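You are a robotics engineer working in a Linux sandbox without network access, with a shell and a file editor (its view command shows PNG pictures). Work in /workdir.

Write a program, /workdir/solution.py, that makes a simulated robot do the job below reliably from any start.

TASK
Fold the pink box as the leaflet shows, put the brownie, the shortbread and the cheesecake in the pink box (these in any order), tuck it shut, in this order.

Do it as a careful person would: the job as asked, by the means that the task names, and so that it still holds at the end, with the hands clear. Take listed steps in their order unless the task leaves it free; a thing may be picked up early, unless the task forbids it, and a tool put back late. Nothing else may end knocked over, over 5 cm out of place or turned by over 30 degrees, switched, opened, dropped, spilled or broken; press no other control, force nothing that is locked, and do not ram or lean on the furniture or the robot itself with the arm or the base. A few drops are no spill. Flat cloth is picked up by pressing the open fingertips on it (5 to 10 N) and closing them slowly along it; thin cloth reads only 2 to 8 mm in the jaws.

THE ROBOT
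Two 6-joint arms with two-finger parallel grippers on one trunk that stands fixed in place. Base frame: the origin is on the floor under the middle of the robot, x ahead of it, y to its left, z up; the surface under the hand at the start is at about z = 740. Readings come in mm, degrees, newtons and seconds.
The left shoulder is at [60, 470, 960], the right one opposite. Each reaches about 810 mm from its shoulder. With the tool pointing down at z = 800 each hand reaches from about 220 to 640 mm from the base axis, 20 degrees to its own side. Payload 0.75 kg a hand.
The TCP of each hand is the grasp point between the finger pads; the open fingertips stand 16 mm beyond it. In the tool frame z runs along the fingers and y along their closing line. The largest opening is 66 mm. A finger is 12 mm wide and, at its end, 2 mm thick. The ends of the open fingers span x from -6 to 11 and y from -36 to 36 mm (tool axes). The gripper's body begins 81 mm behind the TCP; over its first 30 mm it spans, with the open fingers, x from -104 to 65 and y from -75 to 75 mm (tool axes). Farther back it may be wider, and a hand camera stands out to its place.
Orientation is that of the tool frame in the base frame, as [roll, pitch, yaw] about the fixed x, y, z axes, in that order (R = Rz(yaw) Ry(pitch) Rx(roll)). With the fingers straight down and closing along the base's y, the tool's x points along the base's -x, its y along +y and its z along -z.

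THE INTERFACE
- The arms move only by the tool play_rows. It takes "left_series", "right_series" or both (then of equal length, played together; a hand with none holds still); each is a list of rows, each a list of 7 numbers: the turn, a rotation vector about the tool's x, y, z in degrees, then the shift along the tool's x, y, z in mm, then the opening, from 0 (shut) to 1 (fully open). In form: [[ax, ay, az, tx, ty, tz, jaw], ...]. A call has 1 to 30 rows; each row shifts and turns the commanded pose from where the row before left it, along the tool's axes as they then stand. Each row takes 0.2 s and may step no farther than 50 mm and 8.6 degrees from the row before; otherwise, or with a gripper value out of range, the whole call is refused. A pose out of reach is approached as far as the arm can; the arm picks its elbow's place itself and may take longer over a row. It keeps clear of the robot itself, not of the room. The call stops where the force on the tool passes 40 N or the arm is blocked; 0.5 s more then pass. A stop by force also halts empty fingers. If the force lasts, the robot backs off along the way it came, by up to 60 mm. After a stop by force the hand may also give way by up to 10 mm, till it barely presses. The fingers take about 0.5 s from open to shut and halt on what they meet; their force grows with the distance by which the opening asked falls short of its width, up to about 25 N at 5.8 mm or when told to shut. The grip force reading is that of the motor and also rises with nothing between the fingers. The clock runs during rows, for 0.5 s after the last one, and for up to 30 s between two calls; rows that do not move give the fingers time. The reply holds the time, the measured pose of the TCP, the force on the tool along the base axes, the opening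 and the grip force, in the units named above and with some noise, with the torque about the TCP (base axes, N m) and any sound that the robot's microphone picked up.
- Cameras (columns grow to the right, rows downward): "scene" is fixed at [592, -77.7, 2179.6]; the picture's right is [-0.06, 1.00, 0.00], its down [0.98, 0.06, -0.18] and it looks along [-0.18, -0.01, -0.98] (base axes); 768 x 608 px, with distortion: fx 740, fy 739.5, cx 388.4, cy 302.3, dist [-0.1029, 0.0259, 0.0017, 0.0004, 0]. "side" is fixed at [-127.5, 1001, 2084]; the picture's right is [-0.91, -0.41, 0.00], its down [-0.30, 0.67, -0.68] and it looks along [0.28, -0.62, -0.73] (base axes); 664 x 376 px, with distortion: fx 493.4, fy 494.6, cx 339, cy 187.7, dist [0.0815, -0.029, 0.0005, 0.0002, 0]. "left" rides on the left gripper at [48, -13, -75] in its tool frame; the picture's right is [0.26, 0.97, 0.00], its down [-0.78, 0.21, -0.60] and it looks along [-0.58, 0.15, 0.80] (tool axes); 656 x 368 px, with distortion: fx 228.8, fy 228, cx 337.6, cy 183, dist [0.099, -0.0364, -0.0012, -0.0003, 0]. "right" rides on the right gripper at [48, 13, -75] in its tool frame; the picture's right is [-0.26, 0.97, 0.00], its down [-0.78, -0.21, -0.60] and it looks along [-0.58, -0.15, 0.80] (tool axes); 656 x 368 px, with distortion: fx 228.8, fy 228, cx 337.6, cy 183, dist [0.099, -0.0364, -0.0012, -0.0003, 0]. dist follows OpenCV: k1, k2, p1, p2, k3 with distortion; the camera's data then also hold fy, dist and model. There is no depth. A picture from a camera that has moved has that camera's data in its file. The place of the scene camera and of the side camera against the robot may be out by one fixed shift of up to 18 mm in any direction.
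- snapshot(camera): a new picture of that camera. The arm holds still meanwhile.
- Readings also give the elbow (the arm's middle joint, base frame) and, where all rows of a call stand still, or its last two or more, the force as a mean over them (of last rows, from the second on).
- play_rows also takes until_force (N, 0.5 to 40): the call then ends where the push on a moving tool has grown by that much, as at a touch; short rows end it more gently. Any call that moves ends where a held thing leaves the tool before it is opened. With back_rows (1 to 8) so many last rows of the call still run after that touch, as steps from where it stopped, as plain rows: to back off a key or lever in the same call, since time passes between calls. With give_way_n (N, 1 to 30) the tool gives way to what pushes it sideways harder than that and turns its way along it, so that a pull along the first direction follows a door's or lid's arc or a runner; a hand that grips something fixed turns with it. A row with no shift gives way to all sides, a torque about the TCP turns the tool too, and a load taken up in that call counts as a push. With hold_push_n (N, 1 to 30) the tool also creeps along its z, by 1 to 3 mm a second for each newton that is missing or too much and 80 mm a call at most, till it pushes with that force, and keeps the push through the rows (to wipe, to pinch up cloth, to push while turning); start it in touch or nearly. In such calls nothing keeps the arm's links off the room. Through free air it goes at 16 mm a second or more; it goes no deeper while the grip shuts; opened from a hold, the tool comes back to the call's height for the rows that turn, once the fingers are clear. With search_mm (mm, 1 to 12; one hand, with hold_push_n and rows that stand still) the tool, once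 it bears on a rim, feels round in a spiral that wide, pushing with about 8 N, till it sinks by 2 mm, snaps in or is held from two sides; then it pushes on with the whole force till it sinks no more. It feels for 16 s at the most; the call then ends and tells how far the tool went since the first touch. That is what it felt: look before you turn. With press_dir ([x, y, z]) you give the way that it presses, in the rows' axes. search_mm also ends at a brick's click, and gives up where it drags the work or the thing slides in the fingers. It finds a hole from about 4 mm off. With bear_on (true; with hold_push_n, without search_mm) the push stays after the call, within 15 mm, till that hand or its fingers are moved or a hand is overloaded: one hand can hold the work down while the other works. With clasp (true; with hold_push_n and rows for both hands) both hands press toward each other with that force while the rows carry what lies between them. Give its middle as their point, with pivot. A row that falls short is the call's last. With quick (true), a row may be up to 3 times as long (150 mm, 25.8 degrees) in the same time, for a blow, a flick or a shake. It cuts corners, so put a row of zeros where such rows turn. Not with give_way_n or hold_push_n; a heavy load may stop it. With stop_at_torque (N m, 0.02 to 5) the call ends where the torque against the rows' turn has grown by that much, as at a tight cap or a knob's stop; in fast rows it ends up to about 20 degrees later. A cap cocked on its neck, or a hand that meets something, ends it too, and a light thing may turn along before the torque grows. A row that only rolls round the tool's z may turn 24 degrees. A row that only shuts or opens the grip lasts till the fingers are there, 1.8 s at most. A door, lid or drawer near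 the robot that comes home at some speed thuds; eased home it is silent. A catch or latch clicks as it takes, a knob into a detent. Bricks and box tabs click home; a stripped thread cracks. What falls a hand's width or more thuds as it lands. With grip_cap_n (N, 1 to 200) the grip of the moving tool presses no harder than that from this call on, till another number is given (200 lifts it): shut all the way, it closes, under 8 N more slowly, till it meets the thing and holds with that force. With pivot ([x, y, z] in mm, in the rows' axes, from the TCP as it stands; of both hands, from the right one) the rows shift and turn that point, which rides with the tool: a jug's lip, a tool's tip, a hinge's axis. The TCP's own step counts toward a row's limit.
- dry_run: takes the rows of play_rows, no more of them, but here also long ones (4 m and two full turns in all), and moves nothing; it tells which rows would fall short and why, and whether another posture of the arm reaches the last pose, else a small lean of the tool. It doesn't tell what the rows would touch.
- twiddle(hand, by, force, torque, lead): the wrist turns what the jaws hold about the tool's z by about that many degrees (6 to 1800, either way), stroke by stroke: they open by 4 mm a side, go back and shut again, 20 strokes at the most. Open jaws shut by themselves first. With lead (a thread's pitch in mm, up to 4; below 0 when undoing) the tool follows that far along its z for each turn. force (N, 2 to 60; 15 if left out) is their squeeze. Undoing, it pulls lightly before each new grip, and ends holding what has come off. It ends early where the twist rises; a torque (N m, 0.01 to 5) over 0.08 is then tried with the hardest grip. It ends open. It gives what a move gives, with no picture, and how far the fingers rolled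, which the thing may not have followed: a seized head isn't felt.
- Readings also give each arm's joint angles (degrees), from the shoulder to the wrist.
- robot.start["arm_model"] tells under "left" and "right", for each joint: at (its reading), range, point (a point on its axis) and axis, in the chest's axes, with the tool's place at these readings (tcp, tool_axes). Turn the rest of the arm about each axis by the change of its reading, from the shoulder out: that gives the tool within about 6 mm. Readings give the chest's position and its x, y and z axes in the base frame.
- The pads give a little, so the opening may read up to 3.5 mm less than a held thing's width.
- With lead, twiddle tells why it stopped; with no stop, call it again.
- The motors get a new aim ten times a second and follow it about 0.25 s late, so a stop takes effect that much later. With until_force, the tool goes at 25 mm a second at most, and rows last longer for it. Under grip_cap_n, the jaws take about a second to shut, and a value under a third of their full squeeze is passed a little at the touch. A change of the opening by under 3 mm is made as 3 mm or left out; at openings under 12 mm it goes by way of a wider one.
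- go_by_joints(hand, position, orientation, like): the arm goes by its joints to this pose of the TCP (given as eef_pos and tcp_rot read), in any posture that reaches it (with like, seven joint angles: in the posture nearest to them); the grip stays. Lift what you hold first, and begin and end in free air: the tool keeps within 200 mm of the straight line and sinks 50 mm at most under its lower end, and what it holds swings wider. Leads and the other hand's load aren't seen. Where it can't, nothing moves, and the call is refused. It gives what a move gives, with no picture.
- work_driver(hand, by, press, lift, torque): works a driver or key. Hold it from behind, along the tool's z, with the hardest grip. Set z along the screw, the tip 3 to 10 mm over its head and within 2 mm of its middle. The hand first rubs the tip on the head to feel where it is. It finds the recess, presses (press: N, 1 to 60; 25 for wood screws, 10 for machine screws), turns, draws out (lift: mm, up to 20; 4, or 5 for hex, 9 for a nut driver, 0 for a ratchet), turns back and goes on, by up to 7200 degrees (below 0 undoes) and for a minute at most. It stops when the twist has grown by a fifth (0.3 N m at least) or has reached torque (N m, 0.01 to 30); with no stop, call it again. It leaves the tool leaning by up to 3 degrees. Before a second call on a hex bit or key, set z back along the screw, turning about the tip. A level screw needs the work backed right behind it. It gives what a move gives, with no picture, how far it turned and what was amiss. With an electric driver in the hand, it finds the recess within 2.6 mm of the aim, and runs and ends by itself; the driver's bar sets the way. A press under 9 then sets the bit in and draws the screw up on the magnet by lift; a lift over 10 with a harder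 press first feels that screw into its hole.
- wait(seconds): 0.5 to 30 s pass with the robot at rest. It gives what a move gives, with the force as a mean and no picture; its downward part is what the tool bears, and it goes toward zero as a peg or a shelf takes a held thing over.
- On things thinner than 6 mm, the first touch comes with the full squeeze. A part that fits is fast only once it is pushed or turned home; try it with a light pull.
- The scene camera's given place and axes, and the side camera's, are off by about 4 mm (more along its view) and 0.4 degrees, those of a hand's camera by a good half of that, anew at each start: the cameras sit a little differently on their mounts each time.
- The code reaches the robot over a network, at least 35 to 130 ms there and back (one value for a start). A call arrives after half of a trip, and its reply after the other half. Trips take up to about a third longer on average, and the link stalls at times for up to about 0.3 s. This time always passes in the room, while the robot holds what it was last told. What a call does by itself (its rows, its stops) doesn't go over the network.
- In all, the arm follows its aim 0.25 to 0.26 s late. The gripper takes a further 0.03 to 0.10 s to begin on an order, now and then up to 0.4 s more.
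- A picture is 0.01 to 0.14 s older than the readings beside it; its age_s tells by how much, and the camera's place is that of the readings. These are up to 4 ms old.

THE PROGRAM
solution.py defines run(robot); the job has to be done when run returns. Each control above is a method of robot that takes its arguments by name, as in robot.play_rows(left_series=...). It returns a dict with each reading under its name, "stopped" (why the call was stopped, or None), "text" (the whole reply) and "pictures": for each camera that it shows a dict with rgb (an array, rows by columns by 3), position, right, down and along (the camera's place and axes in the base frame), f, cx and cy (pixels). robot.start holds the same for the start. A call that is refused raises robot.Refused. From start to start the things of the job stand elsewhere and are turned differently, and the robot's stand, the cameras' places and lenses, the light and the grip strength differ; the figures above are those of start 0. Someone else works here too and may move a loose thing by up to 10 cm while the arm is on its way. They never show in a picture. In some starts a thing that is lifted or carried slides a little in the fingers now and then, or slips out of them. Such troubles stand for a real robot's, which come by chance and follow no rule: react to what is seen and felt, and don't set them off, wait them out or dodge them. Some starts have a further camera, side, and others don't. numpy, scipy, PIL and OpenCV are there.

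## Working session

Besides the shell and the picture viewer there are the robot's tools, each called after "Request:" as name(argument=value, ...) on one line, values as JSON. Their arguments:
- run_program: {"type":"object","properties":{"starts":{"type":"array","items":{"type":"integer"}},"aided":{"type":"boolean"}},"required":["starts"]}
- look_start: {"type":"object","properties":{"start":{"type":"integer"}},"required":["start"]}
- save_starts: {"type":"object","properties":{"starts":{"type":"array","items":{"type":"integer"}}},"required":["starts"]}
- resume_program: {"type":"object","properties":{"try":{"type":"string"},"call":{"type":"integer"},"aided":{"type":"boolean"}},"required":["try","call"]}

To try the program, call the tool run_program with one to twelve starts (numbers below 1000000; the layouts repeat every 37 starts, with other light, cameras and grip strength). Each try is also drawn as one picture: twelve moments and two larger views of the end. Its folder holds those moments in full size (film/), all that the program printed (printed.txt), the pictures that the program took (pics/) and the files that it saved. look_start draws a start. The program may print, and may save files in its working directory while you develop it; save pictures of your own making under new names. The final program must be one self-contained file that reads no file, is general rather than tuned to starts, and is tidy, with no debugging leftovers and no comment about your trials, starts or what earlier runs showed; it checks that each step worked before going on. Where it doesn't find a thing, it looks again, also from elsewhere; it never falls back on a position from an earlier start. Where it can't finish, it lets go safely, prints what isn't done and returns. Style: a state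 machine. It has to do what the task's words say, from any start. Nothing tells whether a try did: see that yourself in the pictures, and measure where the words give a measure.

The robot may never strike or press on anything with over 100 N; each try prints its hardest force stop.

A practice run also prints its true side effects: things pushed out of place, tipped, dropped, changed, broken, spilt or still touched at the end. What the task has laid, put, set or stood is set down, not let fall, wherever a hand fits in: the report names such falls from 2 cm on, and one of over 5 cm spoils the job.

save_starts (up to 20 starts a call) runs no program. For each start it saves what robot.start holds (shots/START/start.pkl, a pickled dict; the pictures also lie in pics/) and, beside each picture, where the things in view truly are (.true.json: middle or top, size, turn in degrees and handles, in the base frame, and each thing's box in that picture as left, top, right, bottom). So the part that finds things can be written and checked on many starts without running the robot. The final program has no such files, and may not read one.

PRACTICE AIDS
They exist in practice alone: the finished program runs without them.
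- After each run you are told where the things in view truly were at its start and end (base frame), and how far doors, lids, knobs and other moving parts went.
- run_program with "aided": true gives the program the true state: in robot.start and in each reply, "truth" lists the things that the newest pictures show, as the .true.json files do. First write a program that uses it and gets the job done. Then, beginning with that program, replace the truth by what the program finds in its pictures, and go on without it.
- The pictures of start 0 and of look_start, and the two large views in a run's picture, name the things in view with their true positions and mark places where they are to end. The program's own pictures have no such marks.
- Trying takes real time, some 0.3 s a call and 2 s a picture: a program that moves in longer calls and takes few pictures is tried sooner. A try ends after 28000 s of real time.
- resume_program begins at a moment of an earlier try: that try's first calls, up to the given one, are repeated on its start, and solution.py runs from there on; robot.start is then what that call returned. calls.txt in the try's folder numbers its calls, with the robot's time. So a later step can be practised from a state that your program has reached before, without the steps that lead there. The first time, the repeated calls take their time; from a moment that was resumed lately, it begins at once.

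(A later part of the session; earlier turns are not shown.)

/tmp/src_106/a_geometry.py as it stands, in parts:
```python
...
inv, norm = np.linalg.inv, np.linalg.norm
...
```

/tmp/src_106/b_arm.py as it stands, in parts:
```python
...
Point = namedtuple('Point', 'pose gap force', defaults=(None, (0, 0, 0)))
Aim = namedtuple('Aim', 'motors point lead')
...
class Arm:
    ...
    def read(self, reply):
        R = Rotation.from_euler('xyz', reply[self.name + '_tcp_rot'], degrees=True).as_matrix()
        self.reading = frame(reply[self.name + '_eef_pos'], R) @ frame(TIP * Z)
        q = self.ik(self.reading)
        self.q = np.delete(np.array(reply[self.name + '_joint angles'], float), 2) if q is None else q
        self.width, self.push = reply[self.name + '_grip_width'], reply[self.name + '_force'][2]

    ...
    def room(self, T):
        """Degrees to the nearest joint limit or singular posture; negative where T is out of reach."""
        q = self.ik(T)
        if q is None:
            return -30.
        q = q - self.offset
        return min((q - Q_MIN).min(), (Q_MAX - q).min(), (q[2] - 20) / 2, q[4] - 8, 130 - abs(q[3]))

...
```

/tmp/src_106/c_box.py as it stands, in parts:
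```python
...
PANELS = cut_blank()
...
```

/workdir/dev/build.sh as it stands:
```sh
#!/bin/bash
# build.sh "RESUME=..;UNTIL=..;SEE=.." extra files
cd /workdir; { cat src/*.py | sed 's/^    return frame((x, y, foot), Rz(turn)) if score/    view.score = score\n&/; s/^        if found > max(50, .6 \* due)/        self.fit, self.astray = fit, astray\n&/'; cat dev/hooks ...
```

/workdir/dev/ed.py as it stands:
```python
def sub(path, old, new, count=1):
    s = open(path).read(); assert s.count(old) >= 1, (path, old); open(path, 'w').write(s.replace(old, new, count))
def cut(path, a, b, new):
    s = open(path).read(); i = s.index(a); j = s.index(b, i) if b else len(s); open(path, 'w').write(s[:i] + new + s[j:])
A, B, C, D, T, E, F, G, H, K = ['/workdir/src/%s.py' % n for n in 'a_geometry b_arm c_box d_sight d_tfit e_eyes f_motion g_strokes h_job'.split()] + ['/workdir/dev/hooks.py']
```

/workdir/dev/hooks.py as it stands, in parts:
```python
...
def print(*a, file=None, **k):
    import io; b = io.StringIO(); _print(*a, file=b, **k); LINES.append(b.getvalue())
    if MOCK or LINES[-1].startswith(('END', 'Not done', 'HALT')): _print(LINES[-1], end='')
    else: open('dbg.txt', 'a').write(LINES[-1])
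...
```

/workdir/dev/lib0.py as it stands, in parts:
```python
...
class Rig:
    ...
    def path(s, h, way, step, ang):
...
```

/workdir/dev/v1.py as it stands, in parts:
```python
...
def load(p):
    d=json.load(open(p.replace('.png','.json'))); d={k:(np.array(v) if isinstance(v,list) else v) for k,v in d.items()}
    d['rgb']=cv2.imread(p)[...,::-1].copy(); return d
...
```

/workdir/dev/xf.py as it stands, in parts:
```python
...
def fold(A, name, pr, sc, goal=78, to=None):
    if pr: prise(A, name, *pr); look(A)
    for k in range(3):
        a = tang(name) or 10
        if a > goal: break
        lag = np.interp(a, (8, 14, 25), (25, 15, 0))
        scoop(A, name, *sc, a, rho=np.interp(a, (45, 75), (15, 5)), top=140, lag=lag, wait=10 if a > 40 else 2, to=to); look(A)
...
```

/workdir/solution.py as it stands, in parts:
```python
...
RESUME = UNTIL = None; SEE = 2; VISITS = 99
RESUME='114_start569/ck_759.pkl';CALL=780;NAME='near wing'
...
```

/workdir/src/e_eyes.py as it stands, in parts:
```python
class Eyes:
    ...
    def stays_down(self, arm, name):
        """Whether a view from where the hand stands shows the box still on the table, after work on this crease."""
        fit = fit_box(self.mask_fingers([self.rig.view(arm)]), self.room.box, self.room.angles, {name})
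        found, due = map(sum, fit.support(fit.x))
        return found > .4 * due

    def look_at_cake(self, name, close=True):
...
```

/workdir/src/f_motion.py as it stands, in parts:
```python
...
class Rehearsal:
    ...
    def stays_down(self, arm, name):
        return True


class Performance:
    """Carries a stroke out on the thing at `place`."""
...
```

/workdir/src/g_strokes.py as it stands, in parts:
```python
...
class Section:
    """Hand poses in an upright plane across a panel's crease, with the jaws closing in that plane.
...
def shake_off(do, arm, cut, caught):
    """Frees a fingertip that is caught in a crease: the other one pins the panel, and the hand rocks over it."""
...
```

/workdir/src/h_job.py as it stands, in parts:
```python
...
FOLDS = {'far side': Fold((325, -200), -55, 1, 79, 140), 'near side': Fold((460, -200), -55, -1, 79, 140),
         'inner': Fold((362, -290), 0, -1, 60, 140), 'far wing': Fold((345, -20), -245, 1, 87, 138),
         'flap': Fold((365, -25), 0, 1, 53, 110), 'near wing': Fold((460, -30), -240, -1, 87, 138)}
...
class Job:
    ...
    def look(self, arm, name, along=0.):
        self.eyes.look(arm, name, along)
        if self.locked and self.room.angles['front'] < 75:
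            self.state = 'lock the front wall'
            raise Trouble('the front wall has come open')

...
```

```bash
cd /workdir; cat runs/115_start569/dbg.txt; grep -n -B3 -A12 "> 7[56][0-9] " runs/114_start569/dbg.txt | head -60
```

```text
    down 782 near wing True 0.90/117 [  5. -17.   2.] [479.0, -28.0, 741.0]
    look 787 near wing [473. -27.  91.] FW=90 RIM=92 IW=87 FL=64 FS=89 fw=92 ffe=90 fbe=79 NS=89 nw=24 nfe=90 nbe=81 ERR [-0.1 -1.5 -0.2] nw=-24 q0.84/383
104-    look 747 near wing [339. -12.  90.] nw=1 
105-  > 747 1767s carry right near side -40 -1.0 0 [460. -30.  90.] margin 25
106-    look 764 near wing [458. -31.  90.] nw=1 
107:  > 764 1796s prise near wing -240 -1 0 margin 57
108-    look 786 near wing [ 541. -341.    4.] nw=24 ERR [-60.5 315.9  86.1] nw=-24 q0.05/303 NOFIT
109-   !! 789 ['the right forearm leant on something, up to 15 N']
110-   !! 791 ['the right forearm leant on something, up to 40 N', 'heard: thud', 'hardest press of base, trunk or arm so far: 31 N', 'stopped in row 3 (right hand): the arm was blocked (forearm on something outside); the commanded pose is now the measured one']
111-Trouble (raise the near wing): stopped in row 3 (right hand): the arm was blocked (forearm on something outside)
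112-   !! 792 ['hardest press of base, trunk or arm so far: 31 N']
113-   !! 794 ['hardest press of base, trunk or arm so far: 31 N']
114-    look 796 near wing [ 564. -331.   -8.] RIM=76 IW=103 nw=24 ERR [-148.   281.9   98.4] nw=-24 q0.15/290 NOFIT
115-   !! 797 ['hardest press of base, trunk or arm so far: 31 N']
116-   !! 799 ['hardest press of base, trunk or arm so far: 31 N']
117-   !! 801 ['hardest press of base, trunk or arm so far: 31 N']
118-   !! 803 ['hardest press of base, trunk or arm so far: 31 N']
119-   !! 805 ['hardest press of base, trunk or arm so far: 31 N']
```

```bash
cd /workdir; cat > /tmp/d1.py <<'E'
import pickle, sys, numpy as np
np.set_printoptions(precision=1, suppress=True, linewidth=200)
run=sys.argv[1]; a,b=map(int,sys.argv[2:4])
for d in pickle.load(open('/workdir/runs/%s/dyn.pkl'%run,'rb')):
    if a<=d['n']<=b:
        r=d['arms']['right']; t=d['truth']; bx=t.get('pink box',{})
        print(d['n'], np.array(r['pos']), np.array(r['rot']), 'F',np.array(r['F']), 'w',r['w'], r['gf'], 'gap %.1f'%r['gap'], bx.get('centre'), bx.get('yaw'), bx.get('tilt'), t.get('pink box right lid wing',{}).get('now'))
E
python3 /tmp/d1.py 114_start569 765 790; python3 /tmp/d1.py 115_start569 765 790; ls runs/115_start569/pics runs/114_start569/pics | head -20
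```

```text
765 [ 348.  -263.3  769.7] [-172.9   -0.3  -87.7] F [-1.2 -0.7  1.8] w 59.0 0.0 gap 59.3 [464.0, -31.0, 741.0] -180.0 0 1.0
766 [ 350.1 -261.9  770. ] [-172.8   -0.3  -87.6] F [-3.5 -1.5  2.3] w 59.0 0.1 gap 59.3 [464.0, -31.0, 741.0] -180.0 0 1.0
767 [ 353.5 -259.2  772.3] [-172.5   -0.1  -87.6] F [-3.1 -1.9  1.3] w 59.0 0.0 gap 59.3 [464.0, -31.0, 741.0] -180.0 0 1.0
768 [ 352.6 -260.2  771.8] [-172.6   -0.2  -87.7] F [-0.4  0.9  1.5] w 59.0 0.1 gap 59.3 [464.0, -31.0, 741.0] -180.0 0 1.0
769 [ 352.4 -260.4  771.7] [-172.6   -0.2  -87.7] F [0.7 0.9 1.5] w 59.0 0.0 gap 59.3 [464.0, -31.0, 741.0] -180.0 0 1.0
770 [ 364.6 -262.   756.4] [-176.1   -0.4  -87.9] F [-4.7 -2.  10.8] w 58.7 0.0 gap 59.3 [465.0, -31.0, 742.0] -180.0 0 0.9
771 [ 364.8 -262.   756.3] [-176.2   -0.5  -87.9] F [-4.5 -0.9 18.4] w 58.7 0.2 gap 59.3 [465.0, -31.0, 742.0] -180.0 0 0.9
772 [ 366.1 -262.8  757.7] [-179.5   -0.3  -87.9] F [-9.4 -3.2 20. ] w 58.0 9.7 gap 44.8 [465.0, -31.0, 742.0] -180.0 0 5.4
773 [ 370.9 -264.6  762.6] [168.8  -0.2 -88.1] F [-11.1  -2.   19. ] w 56.9 10.0 gap 44.8 [465.0, -31.0, 742.0] -180.0 0 21.6
774 [ 374.8 -265.6  765.2] [161.    0.1 -88.3] F [-10.5  -2.6  21. ] w 55.8 9.5 gap 44.8 [465.0, -31.0, 742.0] -180.0 0 32.4
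775 [ 378.6 -265.6  765.4] [153.1   0.1 -87.9] F [-7.3 -0.8 14.8] w 46.8 6.3 gap 44.8 [472.0, -30.0, 742.0] -180.0 0 37.0
776 [ 378.8 -265.6  765.2] [153.2   0.1 -87.9] F [-5.9 -1.3 21.2] w 46.8 6.3 gap 44.8 [472.0, -30.0, 742.0] -180.0 0 36.8
777 [ 383.  -266.2  765.7] [144.6  -0.2 -87.9] F [-13.2  -4.1  26. ] w 45.7 3.2 gap 44.8 [472.0, -30.0, 742.0] -180.0 0 46.5
778 [ 383.3 -266.1  765.9] [144.5  -0.2 -87.9] F [-11.1  -3.2  20.3] w 45.7 6.1 gap 44.8 [472.0, -30.0, 742.0] -180.0 0 46.7
779 [ 390.9 -266.1  765.3] [137.5   0.3 -88.4] F [-9.6 -1.7 17.8] w 42.1 0.0 gap 44.8 [479.0, -28.0, 742.0] -179.0 0 23.8
780 [ 391.2 -266.   765.3] [137.5   0.3 -88.4] F [-7.6 -1.5 17.2] w 42.1 0.1 gap 44.8 [479.0, -28.0, 742.0] -179.0 0 23.8
781 [ 371.4 -265.5  816.1] [158.8  -0.2 -87.8] F [ 5.3  3.  -3. ] w 65.5 0.1 gap 66.0 [477.0, -30.0, 810.0] -178.0 25 23.8
782 [ 440.8 -281.9  908.4] [ 179.2  -37.1 -177.6] F [-8.2 -3.3 -1.4] w 65.5 0.0 gap 66.0 [670.0, -286.0, 840.0] 143.0 50 23.8
784 [ 315.2 -284.3  926. ] [-179.6    5.5 -178.4] F [ 4.5  2.6 -1. ] w 65.5 0.0 gap 66.0 [548.0, -361.0, 994.0] 86.0 64 23.8
787 [ 278.3 -482.3 1013.2] [-179.7    0.9 -179. ] F [3.6 1.1 0.7] w 65.5 0.0 gap 66.0 [516.0, -555.0, 1061.0] 94.0 63 23.8
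789 [ 411.3 -164.2 1035. ] [ 179.4  -12.1 -179.7] F [ -7.6  -3.5 -15.9] w 64.8 0.0 gap 66.0 [653.0, -259.0, 1038.0] 105.0 56 23.8
781 [ 368.7 -264.9  817.1] [158.9   0.1 -88.5] F [ 4.6  2.1 -2.8] w 65.5 0.1 gap 66.0 [479.0, -28.0, 741.0] -179.0 0 23.8
783 [ 438.  -285.1  901.9] [ 179.9  -37.  -179. ] F [-7.  -3.  -0.2] w 65.5 0.0 gap 66.0 [479.0, -28.0, 741.0] -179.0 0 23.8
785 [ 310.7 -284.   920.2] [-179.6    5.5 -178.7] F [4.6 3.  0.3] w 65.5 0.1 gap 66.0 [479.0, -28.0, 741.0] -179.0 0 23.8
runs/114_start569/pics:
000_left.json
000_left.png
000_right.json
000_right.png
000_scene.json
000_scene.png
000_side.json
000_side.png
004_scene.json
004_scene.png
006_right.json
006_right.png
009_right.json
009_right.png
012_right.json
012_right.png
014_right.json
014_right.png
017_right.json
```

```bash
cd /workdir; cat > dev/x3.py <<'E'
def experiment(job):
    run = RESUME.split('/')[0]; spy = job.rig.robot; arm = job.right; spy.n = CALL
    d = next(d for d in pickle.load(open('/workdir/runs/%s/dyn.pkl' % run, 'rb')) if d['n'] == CALL)
    for a in job.rig.arms:
        r = d['arms'][a.name]; a.aim = Aim(r['motors'], Point(r['goal'], r['gap'], r['force']), r['lead']); a.bias = r['bias']; a.read(spy.start)
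    lg = [l for l in pickle.load(open('/workdir/runs/%s/log.pkl' % run, 'rb')) if l['kind'] == 'look' and l['views'][0]['n'] < CALL][-1]
    job.room.box, job.room.angles = lg['box1'], lg['angles1']
    do = Performance(job.rig, job.room, job.eyes, job.room.box); fold = FOLDS[NAME]; cut = Section(NAME, fold.along, fold.side, 0)
    width = PANELS[NAME].width; span = min(64, width + 16)
    for _ in range(3):
        if do.stays_down(arm, NAME): break
        shake_off(do, arm, cut, width - span - 3)
    job.room.expected = {NAME: 22}
    job.look(arm, NAME, fold.along)
E
dev/build.sh "RESUME='114_start569/ck_759.pkl';CALL=781;NAME='near wing'" x3.py
```

```text
(no output)
```

Request:
resume_program(try="114_start569", call=781, aided=true)

```text
start 569: the program ran to its end; ended at 1861 s after 10 calls; force stops 0; side effects: none; picture: runs/116_start569/film.png
truly, at the start (base frame, mm): pink box middle [411.0, -153.0, 741.0], turned -165.0 degrees; brownie middle [398.0, 126.0, 751.0], turned 7.0 degrees; pink box inside top [411.0, -155.0, 743.0], turned -165.0 degrees; shortbread middle [506.0, 86.0, 749.0], turned -109.0 degrees; cheesecake middle [604.0, 142.0, 751.0], turned -166.0 degrees; pink box right side middle [297.0, -183.0, 741.0], turned to 0.0 degrees (shut 90.0, open 0.0); steel bell bracket middle [559.0, 750.0, 779.0], turned -90.0 degrees; pink box back wall middle [442.0, -271.0, 741.0], turned to -0.0 degrees (shut 90.0, open 0.0); pink box right back ear middle [328.0, -300.0, 741.0], turned to 0.0 degrees (shut 90.0, open 0.0); pink box front wall middle [380.0, -35.0, 741.0], turned to -0.0 degrees (shut 90.0, open 0.0); pink box right front ear middle [266.0, -64.0, 741.0], turned to -0.0 degrees (shut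 90.0, open 0.0); pink box left side middle [524.0, -123.0, 741.0], turned to 0.0 degrees (shut 90.0, open 0.0); pink box wall top middle [372.0, -7.0, 741.0], turned to -0.0 degrees (shut 90.0, open 0.0); pink box left back ear middle [555.0, -241.0, 741.0], turned to 0.0 degrees (shut 90.0, open 0.0); pink box inner wall middle [365.0, 21.0, 741.0], turned to 0.0 degrees (shut 90.0, open 0.0); pink box lid middle [471.0, -384.0, 741.0], turned to 0.0 degrees (shut 90.0, open 0.0)
truly, at the end (base frame, mm): pink box middle [484.0, -32.0, 742.0], turned -179.0 degrees; brownie middle [406.0, 211.0, 751.0], turned 15.0 degrees; pink box inside top [484.0, -34.0, 743.0], turned -179.0 degrees; shortbread middle [509.0, 207.0, 749.0], turned -89.0 degrees; cheesecake middle [547.0, 329.0, 751.0], turned -150.0 degrees; pink box right lid wing middle [381.0, -276.0, 747.0], turned to 16.3 degrees (shut 90.0, open 0.0); pink box right back ear middle [422.0, -131.0, 767.0], turned to 81.0 degrees (shut 90.0, open 0.0); pink box lid middle [487.0, -272.0, 741.0], turned to 0.0 degrees (shut 90.0, open 0.0); pink box lid flap middle [488.0, -372.0, 760.0], turned to 63.4 degrees (shut 90.0, open 0.0); pink box back wall middle [486.0, -155.0, 742.0], turned to -0.0 degrees (shut 90.0, open 0.0); pink box left lid wing middle [573.0, -274.0, 762.0], turned to 91.4 degrees (shut 90.0, open 0.0); pink box right side middle [393.0, -33.0, 767.0], turned to 89.4 degrees (shut 90.0, open 0.0); pink box left back ear middle [549.0, -131.0, 767.0], turned to 78.8 degrees (shut 90.0, open 0.0); pink box left side middle [576.0, -31.0, 767.0], turned to 89.4 degrees (shut 90.0, open 0.0); pink box wall top middle [484.0, 61.0, 792.0], turned to 91.9 degrees (shut 90.0, open 0.0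); pink box inner wall middle [484.0, 57.0, 767.0], turned to 87.3 degrees (shut 90.0, open 0.0)
truly, parts that move: pink box right side turns from 90 (shut) to 0 (open) degrees: 0 at the start, 0 to 89.4 on the way, 89.4 at the end; pink box back wall turns from 90 (shut) to 0 (open) degrees: -0 at the start, -2.9 to -0 on the way, -0 at the end; pink box right back ear turns from 90 (shut) to 0 (open) degrees: 0 at the start, 0 to 81.1 on the way, 81 at the end; pink box front wall turns from 90 (shut) to 0 (open) degrees: -0 at the start, -0 to -0 on the way, -0 at the end; pink box right front ear turns from 90 (shut) to 0 (open) degrees: -0 at the start, -0 to 89.6 on the way, 89.6 at the end; pink box left side turns from 90 (shut) to 0 (open) degrees: 0 at the start, 0 to 89.4 on the way, 89.4 at the end; pink box wall top turns from 90 (shut) to 0 (open) degrees: -0 at the start, -0 to 91.9 on the way, 91.9 at the end; pink box left back ear turns from 90 (shut) to 0 (open) degrees: 0 at the start, 0 to 78.8 on the way, 78.8 at the end
END raise the near wing troubles 0 visits 1 1 4 4 5 4 3 2 2 2 5 3 2 6 3 1 calls 791 sim 1861 real 9 cpu 2
```

```bash
cd /workdir; cat runs/116_start569/dbg.txt; python3 /tmp/d1.py 116_start569 765 795; ls runs/116_start569/pics
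```

```text
    down 782 near wing False 0.23/91 [31. 10.  2.] [476.0, -30.0, 809.0]
    down 786 near wing True 0.95/128 [ -2. -21.   1.] [484.0, -32.0, 742.0]
    look 791 near wing [479. -32.  91.] FW=90 RIM=92 IW=87 FL=63 FS=89 fw=91 ffe=90 fbe=79 NS=89 nw=16 nfe=90 nbe=81 
783 [ 378.9 -261.9  760.2] [-169.3   -0.5  -88.1] F [ 3.   2.8 15.7] w 21.2 0.1 gap 22.0 [469.0, -29.0, 757.0] -178.0 10 9.6
784 [ 382.2 -256.8  770.1] [-144.1    0.1  -88.4] F [-2.9 -2.4 17.9] w 49.0 0.0 gap 50.0 [481.0, -32.0, 752.0] -179.0 6 6.3
785 [ 405.4 -264.5  809.1] [-179.    -0.2  -88.3] F [-4.4 -2.1  0.4] w 65.9 0.1 gap 66.0 [484.0, -32.0, 742.0] -179.0 0 16.3
787 [ 442.2 -285.3  908.2] [ 179.9  -37.  -178.5] F [-8.4 -2.1  0. ] w 65.9 0.1 gap 66.0 [484.0, -32.0, 742.0] -179.0 0 16.3
789 [ 314.9 -284.   926.2] [-179.5    5.6 -178.2] F [ 4.4  2.2 -0.3] w 65.9 0.0 gap 66.0 [484.0, -32.0, 742.0] -179.0 0 16.3
848_right.json
848_right.png
852_right.json
852_right.png
854_right.json
854_right.png
856_right.json
856_right.png
857_scene.json
857_scene.png
```

```bash
cd /workdir; python3 - <<'E'
import cv2, numpy as np
a=[cv2.imread('runs/116_start569/pics/%s_right.png'%n) for n in (848,852)]
cv2.imwrite('/tmp/m.png', np.hstack(a))
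E
for r in "088_start42 175 190" "088_start43 243 256" "096_start99 279 292"; do echo $r; python3 /tmp/d1.py $r; done
```

```text
088_start42 175 190
175 [ 357.2 -247.   759.1] [180.   -0.1 -90.8] F [-5.7  0.  21.2] w 57.0 9.3 gap 46.0 [471.0, -198.0, 741.0] 180.0 0 0.1
176 [ 362.2 -247.8  764. ] [168.6  -0.9 -90.7] F [-9.4 -2.1 24. ] w 56.4 10.0 gap 43.1 [471.0, -198.0, 741.0] 180.0 0 0.1
177 [ 362.5 -247.7  763.9] [168.7  -0.9 -90.7] F [-8.5 -0.9 22.8] w 56.4 9.8 gap 43.1 [472.0, -198.0, 741.0] 180.0 0 0.1
178 [ 362.7 -247.6  764. ] [168.7  -0.9 -90.7] F [-8.7 -1.4 19.8] w 56.4 9.8 gap 43.1 [472.0, -198.0, 741.0] 180.0 0 0.1
179 [ 366.6 -247.7  767.1] [160.9  -0.8 -90.7] F [-7.   0.1 18.6] w 55.8 9.9 gap 43.1 [472.0, -198.0, 741.0] -180.0 0 0.0
180 [ 370.2 -247.9  769.1] [152.8  -1.4 -90.6] F [-8.9 -2.  19.1] w 52.7 9.3 gap 43.1 [473.0, -198.0, 741.0] -180.0 0 0.0
181 [ 373.5 -247.7  770.1] [144.6  -1.9 -90.5] F [-7.6 -1.3 19. ] w 47.9 10.7 gap 43.1 [476.0, -198.0, 741.0] -180.0 0 0.0
182 [ 378.4 -247.6  771. ] [136.7  -2.3 -90. ] F [-11.9  -2.7  21.8] w 47.9 9.7 gap 43.1 [477.0, -197.0, 741.0] -180.0 0 0.0
183 [ 379.4 -247.5  771.2] [136.8  -2.2 -90. ] F [-10.   -1.6  21.2] w 47.9 10.1 gap 43.1 [478.0, -197.0, 741.0] -180.0 0 0.0
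184 [ 361.5 -252.   815.4] [158.2  -1.6 -90.8] F [ 5.   2.8 -2.5] w 65.9 0.3 gap 66.0 [469.0, -202.0, 829.0] 180.0 27 0.1
185 [ 438.6 -263.7  908.2] [-178.   -36.8  177.9] F [-6.4 -2.1 -4.4] w 65.5 0.0 gap 66.0 [517.0, -343.0, 928.0] 137.0 66 0.1
187 [ 306.6 -269.7  929.1] [-179.9    4.6  178.4] F [ 5.2  2.9 -0.3] w 65.9 0.0 gap 66.0 [367.0, -338.0, 989.0] 107.0 65 0.1
190 [ 286.4 -484.5 1012. ] [179.8   1.1 176.4] F [ 7.4  2.6 -3.4] w 65.7 0.1 gap 66.0 [342.0, -557.0, 1073.0] 101.0 64 6.6
088_start43 243 256
243 [ 339.7 -254.5  758.1] [178.8  -1.6 -88.5] F [-7.9 -1.9 18.8] w 58.5 9.6 gap 46.0 [451.0, -207.0, 741.0] 179.0 0 0.6
244 [ 344.5 -255.   764.4] [167.1  -1.5 -88.2] F [-9.7 -0.7 22.4] w 57.8 10.0 gap 44.5 [452.0, -206.0, 741.0] 179.0 0 0.6
245 [ 348.7 -255.   768.5] [159.1  -1.2 -88.2] F [-10.5  -1.2  22.7] w 57.1 9.9 gap 44.5 [453.0, -206.0, 741.0] 179.0 0 0.6
246 [ 348.9 -255.   768.6] [159.   -1.2 -88.2] F [-8.1 -0.4 21.1] w 57.1 9.7 gap 44.5 [453.0, -206.0, 741.0] 179.0 0 0.6
247 [ 353.5 -255.5  771.8] [151.2  -1.2 -88. ] F [-7.2  0.  21.7] w 56.1 9.1 gap 44.5 [454.0, -206.0, 741.0] 179.0 0 0.6
248 [ 357.6 -255.6  773.7] [143.   -1.2 -88.2] F [-5.2  1.2 18.4] w 51.3 8.2 gap 44.5 [456.0, -206.0, 741.0] 179.0 0 0.6
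249 [ 361.7 -255.5  774.3] [134.6  -1.4 -88. ] F [-8.7 -0.6 22.1] w 47.9 9.8 gap 44.5 [458.0, -206.0, 741.0] 179.0 0 0.6
250 [ 362.5 -255.8  774.3] [134.7  -1.3 -88. ] F [-7.3 -0.7 22.8] w 47.9 10.2 gap 44.5 [459.0, -206.0, 741.0] 179.0 0 0.6
251 [ 345.  -259.8  817.5] [156.7  -1.8 -88.8] F [ 4.1  3.  -2.8] w 66.0 0.1 gap 66.0 [452.0, -211.0, 830.0] 179.0 27 0.6
252 [ 426.1 -273.3  908.9] [-179.2  -37.5 -179.5] F [ 2.6  2.4 -7.8] w 64.9 0.1 gap 66.0 [503.0, -345.0, 929.0] 141.0 69 0.6
254 [ 293.8 -279.2  927.6] [-177.8    3.9 -179.3] F [ 4.3  2.4 -0.2] w 66.0 0.1 gap 66.0 [370.0, -335.0, 970.0] 135.0 65 0.6
096_start99 279 292
279 [ 306.7 -252.7  758.8] [-179.7   -0.1  -88.7] F [-8.2 -2.9 19.1] w 60.7 9.7 gap 52.7 [418.0, -205.0, 741.0] -180.0 0 0.5
280 [ 311.8 -253.3  763.8] [169.3  -0.4 -88.7] F [-8.5 -1.9 21.8] w 59.8 9.2 gap 52.7 [419.0, -205.0, 741.0] -180.0 0 0.5
281 [ 316.  -253.5  766.6] [161.3  -0.3 -88.7] F [-7.4 -1.8 19.7] w 59.0 9.2 gap 52.7 [419.0, -204.0, 741.0] -180.0 0 0.5
282 [ 319.3 -253.8  768.6] [153.3  -0.5 -88.9] F [-6.8  0.7 17.8] w 55.2 7.2 gap 52.7 [421.0, -204.0, 741.0] -180.0 0 0.5
283 [ 323.8 -253.8  770.2] [145.6  -0.6 -88.8] F [-9.1 -1.8 22.7] w 54.2 4.2 gap 52.7 [421.0, -204.0, 741.0] -180.0 0 0.5
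284 [ 324.  -253.7  770.2] [145.5  -0.6 -88.8] F [-8.9 -2.5 20.2] w 54.2 4.7 gap 52.7 [422.0, -204.0, 741.0] -180.0 0 0.5
285 [ 328.2 -254.2  770.1] [137.3  -0.9 -88.8] F [-6.3  0.4 16.8] w 50.2 0.1 gap 52.7 [428.0, -205.0, 741.0] -180.0 0 0.5
286 [ 329.  -254.3  770.2] [137.3  -0.8 -88.9] F [-4.8  0.5 16.7] w 50.2 0.1 gap 52.7 [428.0, -204.0, 741.0] -179.0 0 0.5
287 [ 313.2 -257.4  814.8] [158.7  -1.1 -89.4] F [ 4.6  2.5 -3.3] w 66.0 0.0 gap 66.0 [420.0, -209.0, 829.0] -180.0 27 0.5
288 [ 392.6 -267.1  904.7] [-180.   -35.4 -179.3] F [ 4.5  3.9 -5.5] w 64.8 0.0 gap 66.0 [471.0, -339.0, 929.0] 143.0 69 0.5
290 [ 262.  -273.6  925.1] [-179.7    5.6 -179.6] F [ 3.1  3.6 -0.9] w 66.0 0.0 gap 66.0 [335.0, -336.0, 974.0] 128.0 65 0.5
```

View /tmp/m.png

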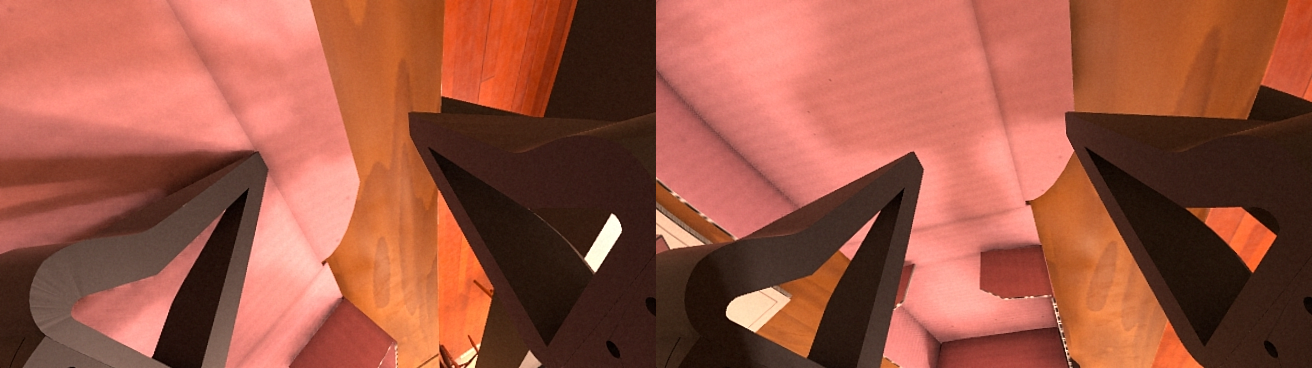

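```bash
cd /workdir; ls runs/088_start42 | grep ck_ | tr '\n' ' '; python3 - <<'E'
import pickle
for r,c in (('088_start42',162),('088_start43',231),('096_start99',266),('114_start569',759)):
    d=pickle.load(open('/workdir/runs/%s/ck_%d.pkl'%(r,c),'rb')); print(r, list(d), list(d['arms'][0]), list(d['room']), list(d['eyes']))
E
dev/build.sh "RESUME='088_start42/ck_162.pkl';CALL=184;NAME='near side'" x3.py
```

```text
ck_106.pkl ck_124.pkl ck_141.pkl ck_147.pkl ck_162.pkl ck_184.pkl ck_191.pkl ck_198.pkl ck_205.pkl ck_226.pkl ck_247.pkl ck_268.pkl ck_289.pkl ck_3.pkl ck_310.pkl ck_331.pkl ck_352.pkl ck_373.pkl ck_394.pkl ck_415.pkl ck_42.pkl ck_436.pkl ck_457.pkl ck_478.pkl ck_499.pkl ck_520.pkl ck_541.pkl ck_562.pkl ck_583.pkl ck_60.pkl ck_67.pkl ck_84.pkl 088_start42 ['n', 'arms', 'room', 'eyes', 'table', 'clicks', 'locked', 'state', 'visits', 'strokes', 'delta', 'truth'] ['name', 'side', 'shoulder', 'offset', 'bias', 'gain', 'reading', 'q', 'width', 'push', 'given_mount', 'mount', 'aim'] ['box', 'angles', 'expected', 'cakes', 'leaflet', 'table_from'] ['scene_error', 'seen']
088_start43 ['n', 'arms', 'room', 'eyes', 'table', 'clicks', 'locked', 'state', 'visits', 'strokes', 'delta', 'truth'] ['name', 'side', 'shoulder', 'offset', 'bias', 'gain', 'reading', 'q', 'width', 'push', 'given_mount', 'mount', 'aim'] ['box', 'angles', 'expected', 'cakes', 'leaflet', 'table_from'] ['scene_error', 'seen']
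096_start99 ['n', 'arms', 'room', 'eyes', 'table', 'clicks', 'locked', 'state', 'visits', 'strokes', 'delta', 'truth'] ['name', 'side', 'shoulder', 'offset', 'bias', 'gain', 'halted', 'reading', 'q', 'width', 'push', 'given_mount', 'mount', 'aim'] ['box', 'angles', 'expected', 'cakes', 'missed_at', 'leaflet', 'table_from'] ['scene_error', 'seen']
114_start569 ['n', 'arms', 'room', 'eyes', 'table', 'clicks', 'locked', 'state', 'visits', 'strokes', 'delta', 'truth'] ['name', 'side', 'shoulder', 'offset', 'bias', 'gain', 'halted', 'reading', 'q', 'width', 'push', 'given_mount', 'mount', 'aim'] ['box', 'angles', 'expected', 'cakes', 'missed_at', 'leaflet', 'table_from'] ['scene_error', 'seen']
```

Request:
resume_program(try="088_start42", call=184, aided=true)

```text
start 42: the program ran to its end; ended at 443 s after 10 calls; force stops 0; side effects: none; picture: runs/117_start42/film.png
truly, at the start (base frame, mm): pink box middle [378.0, -94.0, 741.0], turned -175.0 degrees; brownie middle [416.0, 212.0, 751.0], turned -138.0 degrees; pink box inside top [378.0, -96.0, 743.0], turned -175.0 degrees; shortbread middle [358.0, 323.0, 749.0], turned 161.0 degrees; cheesecake middle [648.0, 286.0, 751.0], turned -109.0 degrees; pink box right side middle [262.0, -104.0, 741.0], turned to 0.0 degrees (shut 90.0, open 0.0); pink box front wall middle [368.0, 28.0, 741.0], turned to -0.0 degrees (shut 90.0, open 0.0); pink box right front ear middle [251.0, 18.0, 741.0], turned to -0.0 degrees (shut 90.0, open 0.0); pink box wall top middle [365.0, 56.0, 741.0], turned to -0.0 degrees (shut 90.0, open 0.0); pink box back wall middle [389.0, -216.0, 741.0], turned to -0.0 degrees (shut 90.0, open 0.0); pink box left side middle [495.0, -84.0, 741.0], turned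 to 0.0 degrees (shut 90.0, open 0.0); pink box inner wall middle [363.0, 85.0, 741.0], turned to 0.0 degrees (shut 90.0, open 0.0); pink box right back ear middle [272.0, -226.0, 741.0], turned to 0.0 degrees (shut 90.0, open 0.0); pink box left front ear middle [484.0, 38.0, 741.0], turned to -0.0 degrees (shut 90.0, open 0.0); pink box left back ear middle [506.0, -205.0, 741.0], turned to 0.0 degrees (shut 90.0, open 0.0); pink box lid middle [399.0, -333.0, 741.0], turned to 0.0 degrees (shut 90.0, open 0.0)
truly, at the end (base frame, mm): pink box middle [484.0, -203.0, 742.0], turned 179.0 degrees; brownie middle [416.0, 212.0, 751.0], turned -138.0 degrees; pink box inside top [484.0, -204.0, 743.0], turned 179.0 degrees; shortbread middle [358.0, 323.0, 749.0], turned 161.0 degrees; cheesecake middle [592.0, 303.0, 751.0], turned -108.0 degrees; pink box right back ear middle [367.0, -322.0, 750.0], turned to 1.3 degrees (shut 90.0, open 0.0); pink box right side middle [369.0, -201.0, 750.0], turned to 18.9 degrees (shut 90.0, open 0.0); pink box back wall middle [482.0, -325.0, 741.0], turned to -0.0 degrees (shut 90.0, open 0.0); pink box right lid wing middle [373.0, -444.0, 742.0], turned to 1.4 degrees (shut 90.0, open 0.0); pink box right front ear middle [371.0, -78.0, 750.0], turned to 0.5 degrees (shut 90.0, open 0.0); pink box lid middle [480.0, -442.0, 742.0], turned to 0.0 degrees (shut 90.0, open 0.0); pink box front wall middle [487.0, -81.0, 742.0], turned to 0.6 degrees (shut 90.0, open 0.0); pink box left back ear middle [578.0, -326.0, 767.0], turned to -0.8 degrees (shut 90.0, open 0.0); pink box left side middle [580.0, -204.0, 767.0], turned to 81.5 degrees (shut 90.0, open 0.0); pink box wall top middle [487.0, -52.0, 742.0], turned to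 -0.0 degrees (shut 90.0, open 0.0); pink box inner wall middle [488.0, -23.0, 742.0], turned to 0.0 degrees (shut 90.0, open 0.0)
truly, parts that move: pink box right side turns from 90 (shut) to 0 (open) degrees: 0 at the start, 0 to 47.2 on the way, 18.9 at the end; pink box front wall turns from 90 (shut) to 0 (open) degrees: -0 at the start, -0 to 0.9 on the way, 0.6 at the end; pink box right front ear turns from 90 (shut) to 0 (open) degrees: -0 at the start, -0.1 to 0.5 on the way, 0.5 at the end; pink box wall top turns from 90 (shut) to 0 (open) degrees: -0 at the start, -0 to -0 on the way, -0 at the end; pink box back wall turns from 90 (shut) to 0 (open) degrees: -0 at the start, -3.4 to 2.4 on the way, -0 at the end; pink box left side turns from 90 (shut) to 0 (open) degrees: 0 at the start, 0 to 138.7 on the way, 81.5 at the end; pink box inner wall turns from 90 (shut) to 0 (open) degrees: 0 at the start, 0 to 0 on the way, 0 at the end; pink box right back ear turns from 90 (shut) to 0 (open) degrees: 0 at the start, 0 to 1.4 on the way, 1.3 at the end
END raise the near side troubles 0 visits 1 1 2 1 5 1 calls 194 sim 443 real 12 cpu 2
```

```bash
cd /workdir; cat runs/117_start42/dbg.txt; dev/build.sh "RESUME='088_start43/ck_231.pkl';CALL=251;NAME='near side'" x3.py
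```

```text
    down 185 near side False 0.15/113 [106. -17.  -2.] [468.0, -203.0, 830.0]
    down 189 near side True 0.89/109 [ -2. -23.  -2.] [484.0, -203.0, 742.0]
    look 194 near side [ 483. -203.   89.] FS=82 NS=19 
```

Request:
resume_program(try="088_start43", call=251, aided=true)

```text
start 43: the program ran to its end; ended at 622 s after 30 calls; force stops 0; side effects: treat box flap is still touched; picture: runs/118_start43/film.png
truly, at the start (base frame, mm): pink box middle [341.0, -159.0, 741.0], turned -169.0 degrees; brownie middle [320.0, 125.0, 751.0], turned 178.0 degrees; pink box inside top [341.0, -161.0, 743.0], turned -169.0 degrees; shortbread middle [396.0, 205.0, 749.0], turned 170.0 degrees; cheesecake middle [626.0, 87.0, 751.0], turned -130.0 degrees; pink box front wall middle [316.0, -40.0, 741.0], turned to -0.0 degrees (shut 90.0, open 0.0); pink box right side middle [226.0, -183.0, 741.0], turned to 0.0 degrees (shut 90.0, open 0.0); pink box wall top middle [311.0, -11.0, 741.0], turned to -0.0 degrees (shut 90.0, open 0.0); pink box inner wall middle [305.0, 17.0, 741.0], turned to 0.0 degrees (shut 90.0, open 0.0); pink box left side middle [455.0, -136.0, 741.0], turned to 0.0 degrees (shut 90.0, open 0.0); pink box right front ear middle [202.0, -63.0, 741.0], turned to -0.0 degrees (shut 90.0, open 0.0); pink box back wall middle [365.0, -279.0, 741.0], turned to -0.0 degrees (shut 90.0, open 0.0); pink box left front ear middle [431.0, -16.0, 741.0], turned to -0.0 degrees (shut 90.0, open 0.0); pink box right back ear middle [250.0, -302.0, 741.0], turned to 0.0 degrees (shut 90.0, open 0.0); pink box left back ear middle [480.0, -256.0, 741.0], turned to 0.0 degrees (shut 90.0, open 0.0); pink box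 lid middle [388.0, -394.0, 741.0], turned to 0.0 degrees (shut 90.0, open 0.0)
truly, at the end (base frame, mm): pink box middle [454.0, -422.0, 766.0], turned 94.0 degrees; brownie middle [346.0, 305.0, 751.0], turned -158.0 degrees; pink box inside top [452.0, -422.0, 767.0], turned 94.0 degrees; shortbread middle [396.0, 205.0, 749.0], turned 170.0 degrees; cheesecake middle [548.0, 202.0, 751.0], turned -154.0 degrees; pink box left lid wing middle [250.0, -545.0, 811.0], turned to 0.2 degrees (shut 90.0, open 0.0); pink box lid flap middle [165.0, -443.0, 886.0], turned to 1.7 degrees (shut 90.0, open 0.0); pink box lid middle [244.0, -438.0, 807.0], turned to 62.2 degrees (shut 90.0, open 0.0); pink box left back ear middle [338.0, -527.0, 782.0], turned to -0.8 degrees (shut 90.0, open 0.0); pink box left side middle [459.0, -518.0, 792.0], turned to 80.7 degrees (shut 90.0, open 0.0); pink box back wall middle [333.0, -432.0, 750.0], turned to -12.9 degrees (shut 90.0, open 0.0); pink box right lid wing middle [234.0, -332.0, 808.0], turned to 1.0 degrees (shut 90.0, open 0.0); pink box right back ear middle [323.0, -317.0, 763.0], turned to -0.1 degrees (shut 90.0, open 0.0); pink box right side middle [444.0, -307.0, 773.0], turned to 19.7 degrees (shut 90.0, open 0.0); pink box left front ear middle [581.0, -508.0, 802.0], turned to -0.8 degrees (shut 90.0, open 0.0); pink box front wall middle [575.0, -413.0, 777.0], turned to 2.1 degrees (shut 90.0, open 0.0)
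truly, parts that move: pink box front wall turns from 90 (shut) to 0 (open) degrees: -0 at the start, -0 to 2.1 on the way, 2.1 at the end; pink box right side turns from 90 (shut) to 0 (open) degrees: 0 at the start, 0 to 48.6 on the way, 19.7 at the end; pink box wall top turns from 90 (shut) to 0 (open) degrees: -0 at the start, -0 to 2.6 on the way, 2.6 at the end; pink box inner wall turns from 90 (shut) to 0 (open) degrees: 0 at the start, 0 to 2.5 on the way, 2.3 at the end; pink box left side turns from 90 (shut) to 0 (open) degrees: 0 at the start, 0 to 137.6 on the way, 80.7 at the end; pink box right front ear turns from 90 (shut) to 0 (open) degrees: -0 at the start, -0 to 1.3 on the way, 0.2 at the end; pink box back wall turns from 90 (shut) to 0 (open) degrees: -0 at the start, -13.3 to 2.6 on the way, -12.9 at the end; pink box left front ear turns from 90 (shut) to 0 (open) degrees: -0 at the start, -4.4 to 0.1 on the way, -0.8 at the end
END crash Trouble('the box cannot be made out') [('run', 2245), ('experiment', 2293), ('look', 1898), ('look', 1065)]
END raise the near side troubles 0 visits 1 1 4 4 4 1 calls 281 sim 622 real 38 cpu 6
```

```bash
cd /workdir; cat runs/118_start43/dbg.txt; dev/build.sh "RESUME='096_start99/ck_266.pkl';CALL=287;NAME='near side'" x3.py
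```

```text
    down 252 near side True 0.41/130 [97. -6. -2.] [450.0, -212.0, 831.0]
   !! 253 ['the right upper arm leant on something, up to 17 N']
   !! 255 ['the right upper arm leant on something, up to 15 N']
    look 257 near side [ 370. -324.   14.] LID=-11 FS=81 NS=16 ERR [101.2 103.   76.7] LID=11 NS=-16 q0.14/456 NOFIT
   !! 258 ['the right upper arm leant on something, up to 15 N']
   !! 260 ['the right upper arm leant on something, up to 12 N', 'heard: thud']
   !! 270 ["right hand out of reach, approached as far as the arm can: row 10 (row 10: the arm would meet the robot's body; short by 8.0 mm and 4.0 degr"]
    look 272 near side [ 460. -433.    6.] BW=-13 LID=64 NS=20 ERR [-178.   -24.3   40.7] IW=-5 BW=13 LID=-64 NS=-20 q0.16/230 NOFIT
    look 279 near side [ 453. -419.    5.] NS=20 ERR [ 84.2 -15.8   2. ] IW=-5 BW=13 LID=-64 NS=-20 q0.38/173 NOFIT
```

Request:
resume_program(try="096_start99", call=287, aided=true)

```text
start 99: the program ran to its end; ended at 639 s after 10 calls; force stops 1, the hardest at 40 N; side effects: none; picture: runs/119_start99/film.png
truly, at the start (base frame, mm): pink box middle [302.0, -167.0, 741.0], turned 164.0 degrees; brownie middle [599.0, 83.0, 751.0], turned -151.0 degrees; pink box inside top [301.0, -168.0, 743.0], turned 164.0 degrees; shortbread middle [319.0, 153.0, 749.0], turned 51.0 degrees; cheesecake middle [409.0, 167.0, 751.0], turned 46.0 degrees; pink box inner wall middle [352.0, 6.0, 741.0], turned to 0.0 degrees (shut 90.0, open 0.0); pink box wall top middle [344.0, -22.0, 741.0], turned to -0.0 degrees (shut 90.0, open 0.0); pink box left side middle [414.0, -200.0, 741.0], turned to 0.0 degrees (shut 90.0, open 0.0); pink box right front ear middle [224.0, -16.0,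 741.0], turned to -0.0 degrees (shut 90.0, open 0.0); pink box front wall middle [336.0, -49.0, 741.0], turned to -0.0 degrees (shut 90.0, open 0.0); pink box right side middle [189.0, -134.0, 741.0], turned to 0.0 degrees (shut 90.0, open 0.0); pink box back wall middle [267.0, -284.0, 741.0], turned to -0.0 degrees (shut 90.0, open 0.0); pink box left front ear middle [448.0, -82.0, 741.0], turned to -0.0 degrees (shut 90.0, open 0.0); pink box left back ear middle [380.0, -316.0, 741.0], turned to 0.0 degrees (shut 90.0, open 0.0); pink box right back ear middle [155.0, -250.0, 741.0], turned to 0.0 degrees (shut 90.0, open 0.0); pink box lid middle [234.0, -396.0, 741.0], turned to 0.0 degrees (shut 90.0, open 0.0)
truly, at the end (base frame, mm): pink box middle [436.0, -208.0, 741.0], turned 179.0 degrees; brownie middle [549.0, 345.0, 751.0], turned -130.0 degrees; pink box inside top [436.0, -210.0, 743.0], turned 179.0 degrees; shortbread middle [484.0, 246.0, 749.0], turned 74.0 degrees; cheesecake middle [364.0, 245.0, 751.0], turned 51.0 degrees; pink box right back ear middle [318.0, -328.0, 749.0], turned to 1.3 degrees (shut 90.0, open 0.0); pink box right side middle [320.0, -206.0, 749.0], turned to 16.6 degrees (shut 90.0, open 0.0); pink box back wall middle [433.0, -331.0, 741.0], turned to 0.0 degrees (shut 90.0, open 0.0); pink box right lid wing middle [324.0, -449.0, 742.0], turned to 1.3 degrees (shut 90.0, open 0.0); pink box right front ear middle [322.0, -84.0, 749.0], turned to 0.8 degrees (shut 90.0, open 0.0); pink box lid middle [431.0, -448.0, 741.0], turned to -0.0 degrees (shut 90.0, open 0.0); pink box front wall middle [438.0, -86.0, 742.0], turned to 0.2 degrees (shut 90.0, open 0.0); pink box left back ear middle [530.0, -332.0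, 767.0], turned to -0.9 degrees (shut 90.0, open 0.0); pink box left side middle [531.0, -210.0, 767.0], turned to 80.4 degrees (shut 90.0, open 0.0); pink box wall top middle [438.0, -57.0, 742.0], turned to -0.1 degrees (shut 90.0, open 0.0); pink box inner wall middle [439.0, -29.0, 742.0], turned to -0.1 degrees (shut 90.0, open 0.0)
truly, parts that move: pink box inner wall turns from 90 (shut) to 0 (open) degrees: 0 at the start, -0.1 to 0 on the way, -0.1 at the end; pink box wall top turns from 90 (shut) to 0 (open) degrees: -0 at the start, -0.1 to -0 on the way, -0.1 at the end; pink box left side turns from 90 (shut) to 0 (open) degrees: 0 at the start, 0 to 137.4 on the way, 80.4 at the end; pink box right front ear turns from 90 (shut) to 0 (open) degrees: -0 at the start, -0 to 1.1 on the way, 0.8 at the end; pink box front wall turns from 90 (shut) to 0 (open) degrees: -0 at the start, -0 to 1 on the way, 0.2 at the end; pink box right side turns from 90 (shut) to 0 (open) degrees: 0 at the start, 0 to 44.2 on the way, 16.6 at the end; pink box back wall turns from 90 (shut) to 0 (open) degrees: -0 at the start, -3.4 to 2.5 on the way, 0 at the end; pink box left front ear turns from 90 (shut) to 0 (open) degrees: -0 at the start, -4.1 to 0.3 on the way, -0.9 at the end
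END raise the near side troubles 0 visits 1 1 4 4 5 1 calls 297 sim 638 real 11 cpu 2
```

```bash
cd /workdir; cat runs/119_start99/dbg.txt
```

```text
    down 288 near side False 0.16/111 [ 98. -17.  -2.] [419.0, -210.0, 830.0]
    down 292 near side True 0.88/113 [ -2. -22.  -2.] [436.0, -208.0, 741.0]
    look 297 near side [ 432. -204.   89.] FS=80 NS=17 
```

```bash
cd /workdir; python3 - <<'E'
import sys; sys.path.insert(0,'dev')
from ed import *
sub(G, """    for _ in range(3):
        if not do.stays_down(arm, name):
            shake_off(do, arm, cut, width - span - 3)
        else:
            break
""", """    for _ in range(2):
        if do.stays_down(arm, name):
            break
        shake_off(do, arm, cut, width - span - 3)
""")
sub(E, """        return found > .4 * due
""", """        return found > .5 * due and norm(fit.x[:2] - self.room.box[:2, 3]) < 50
""")
E
dev/build.sh "SEE=2"
```

```text
(no output)
```

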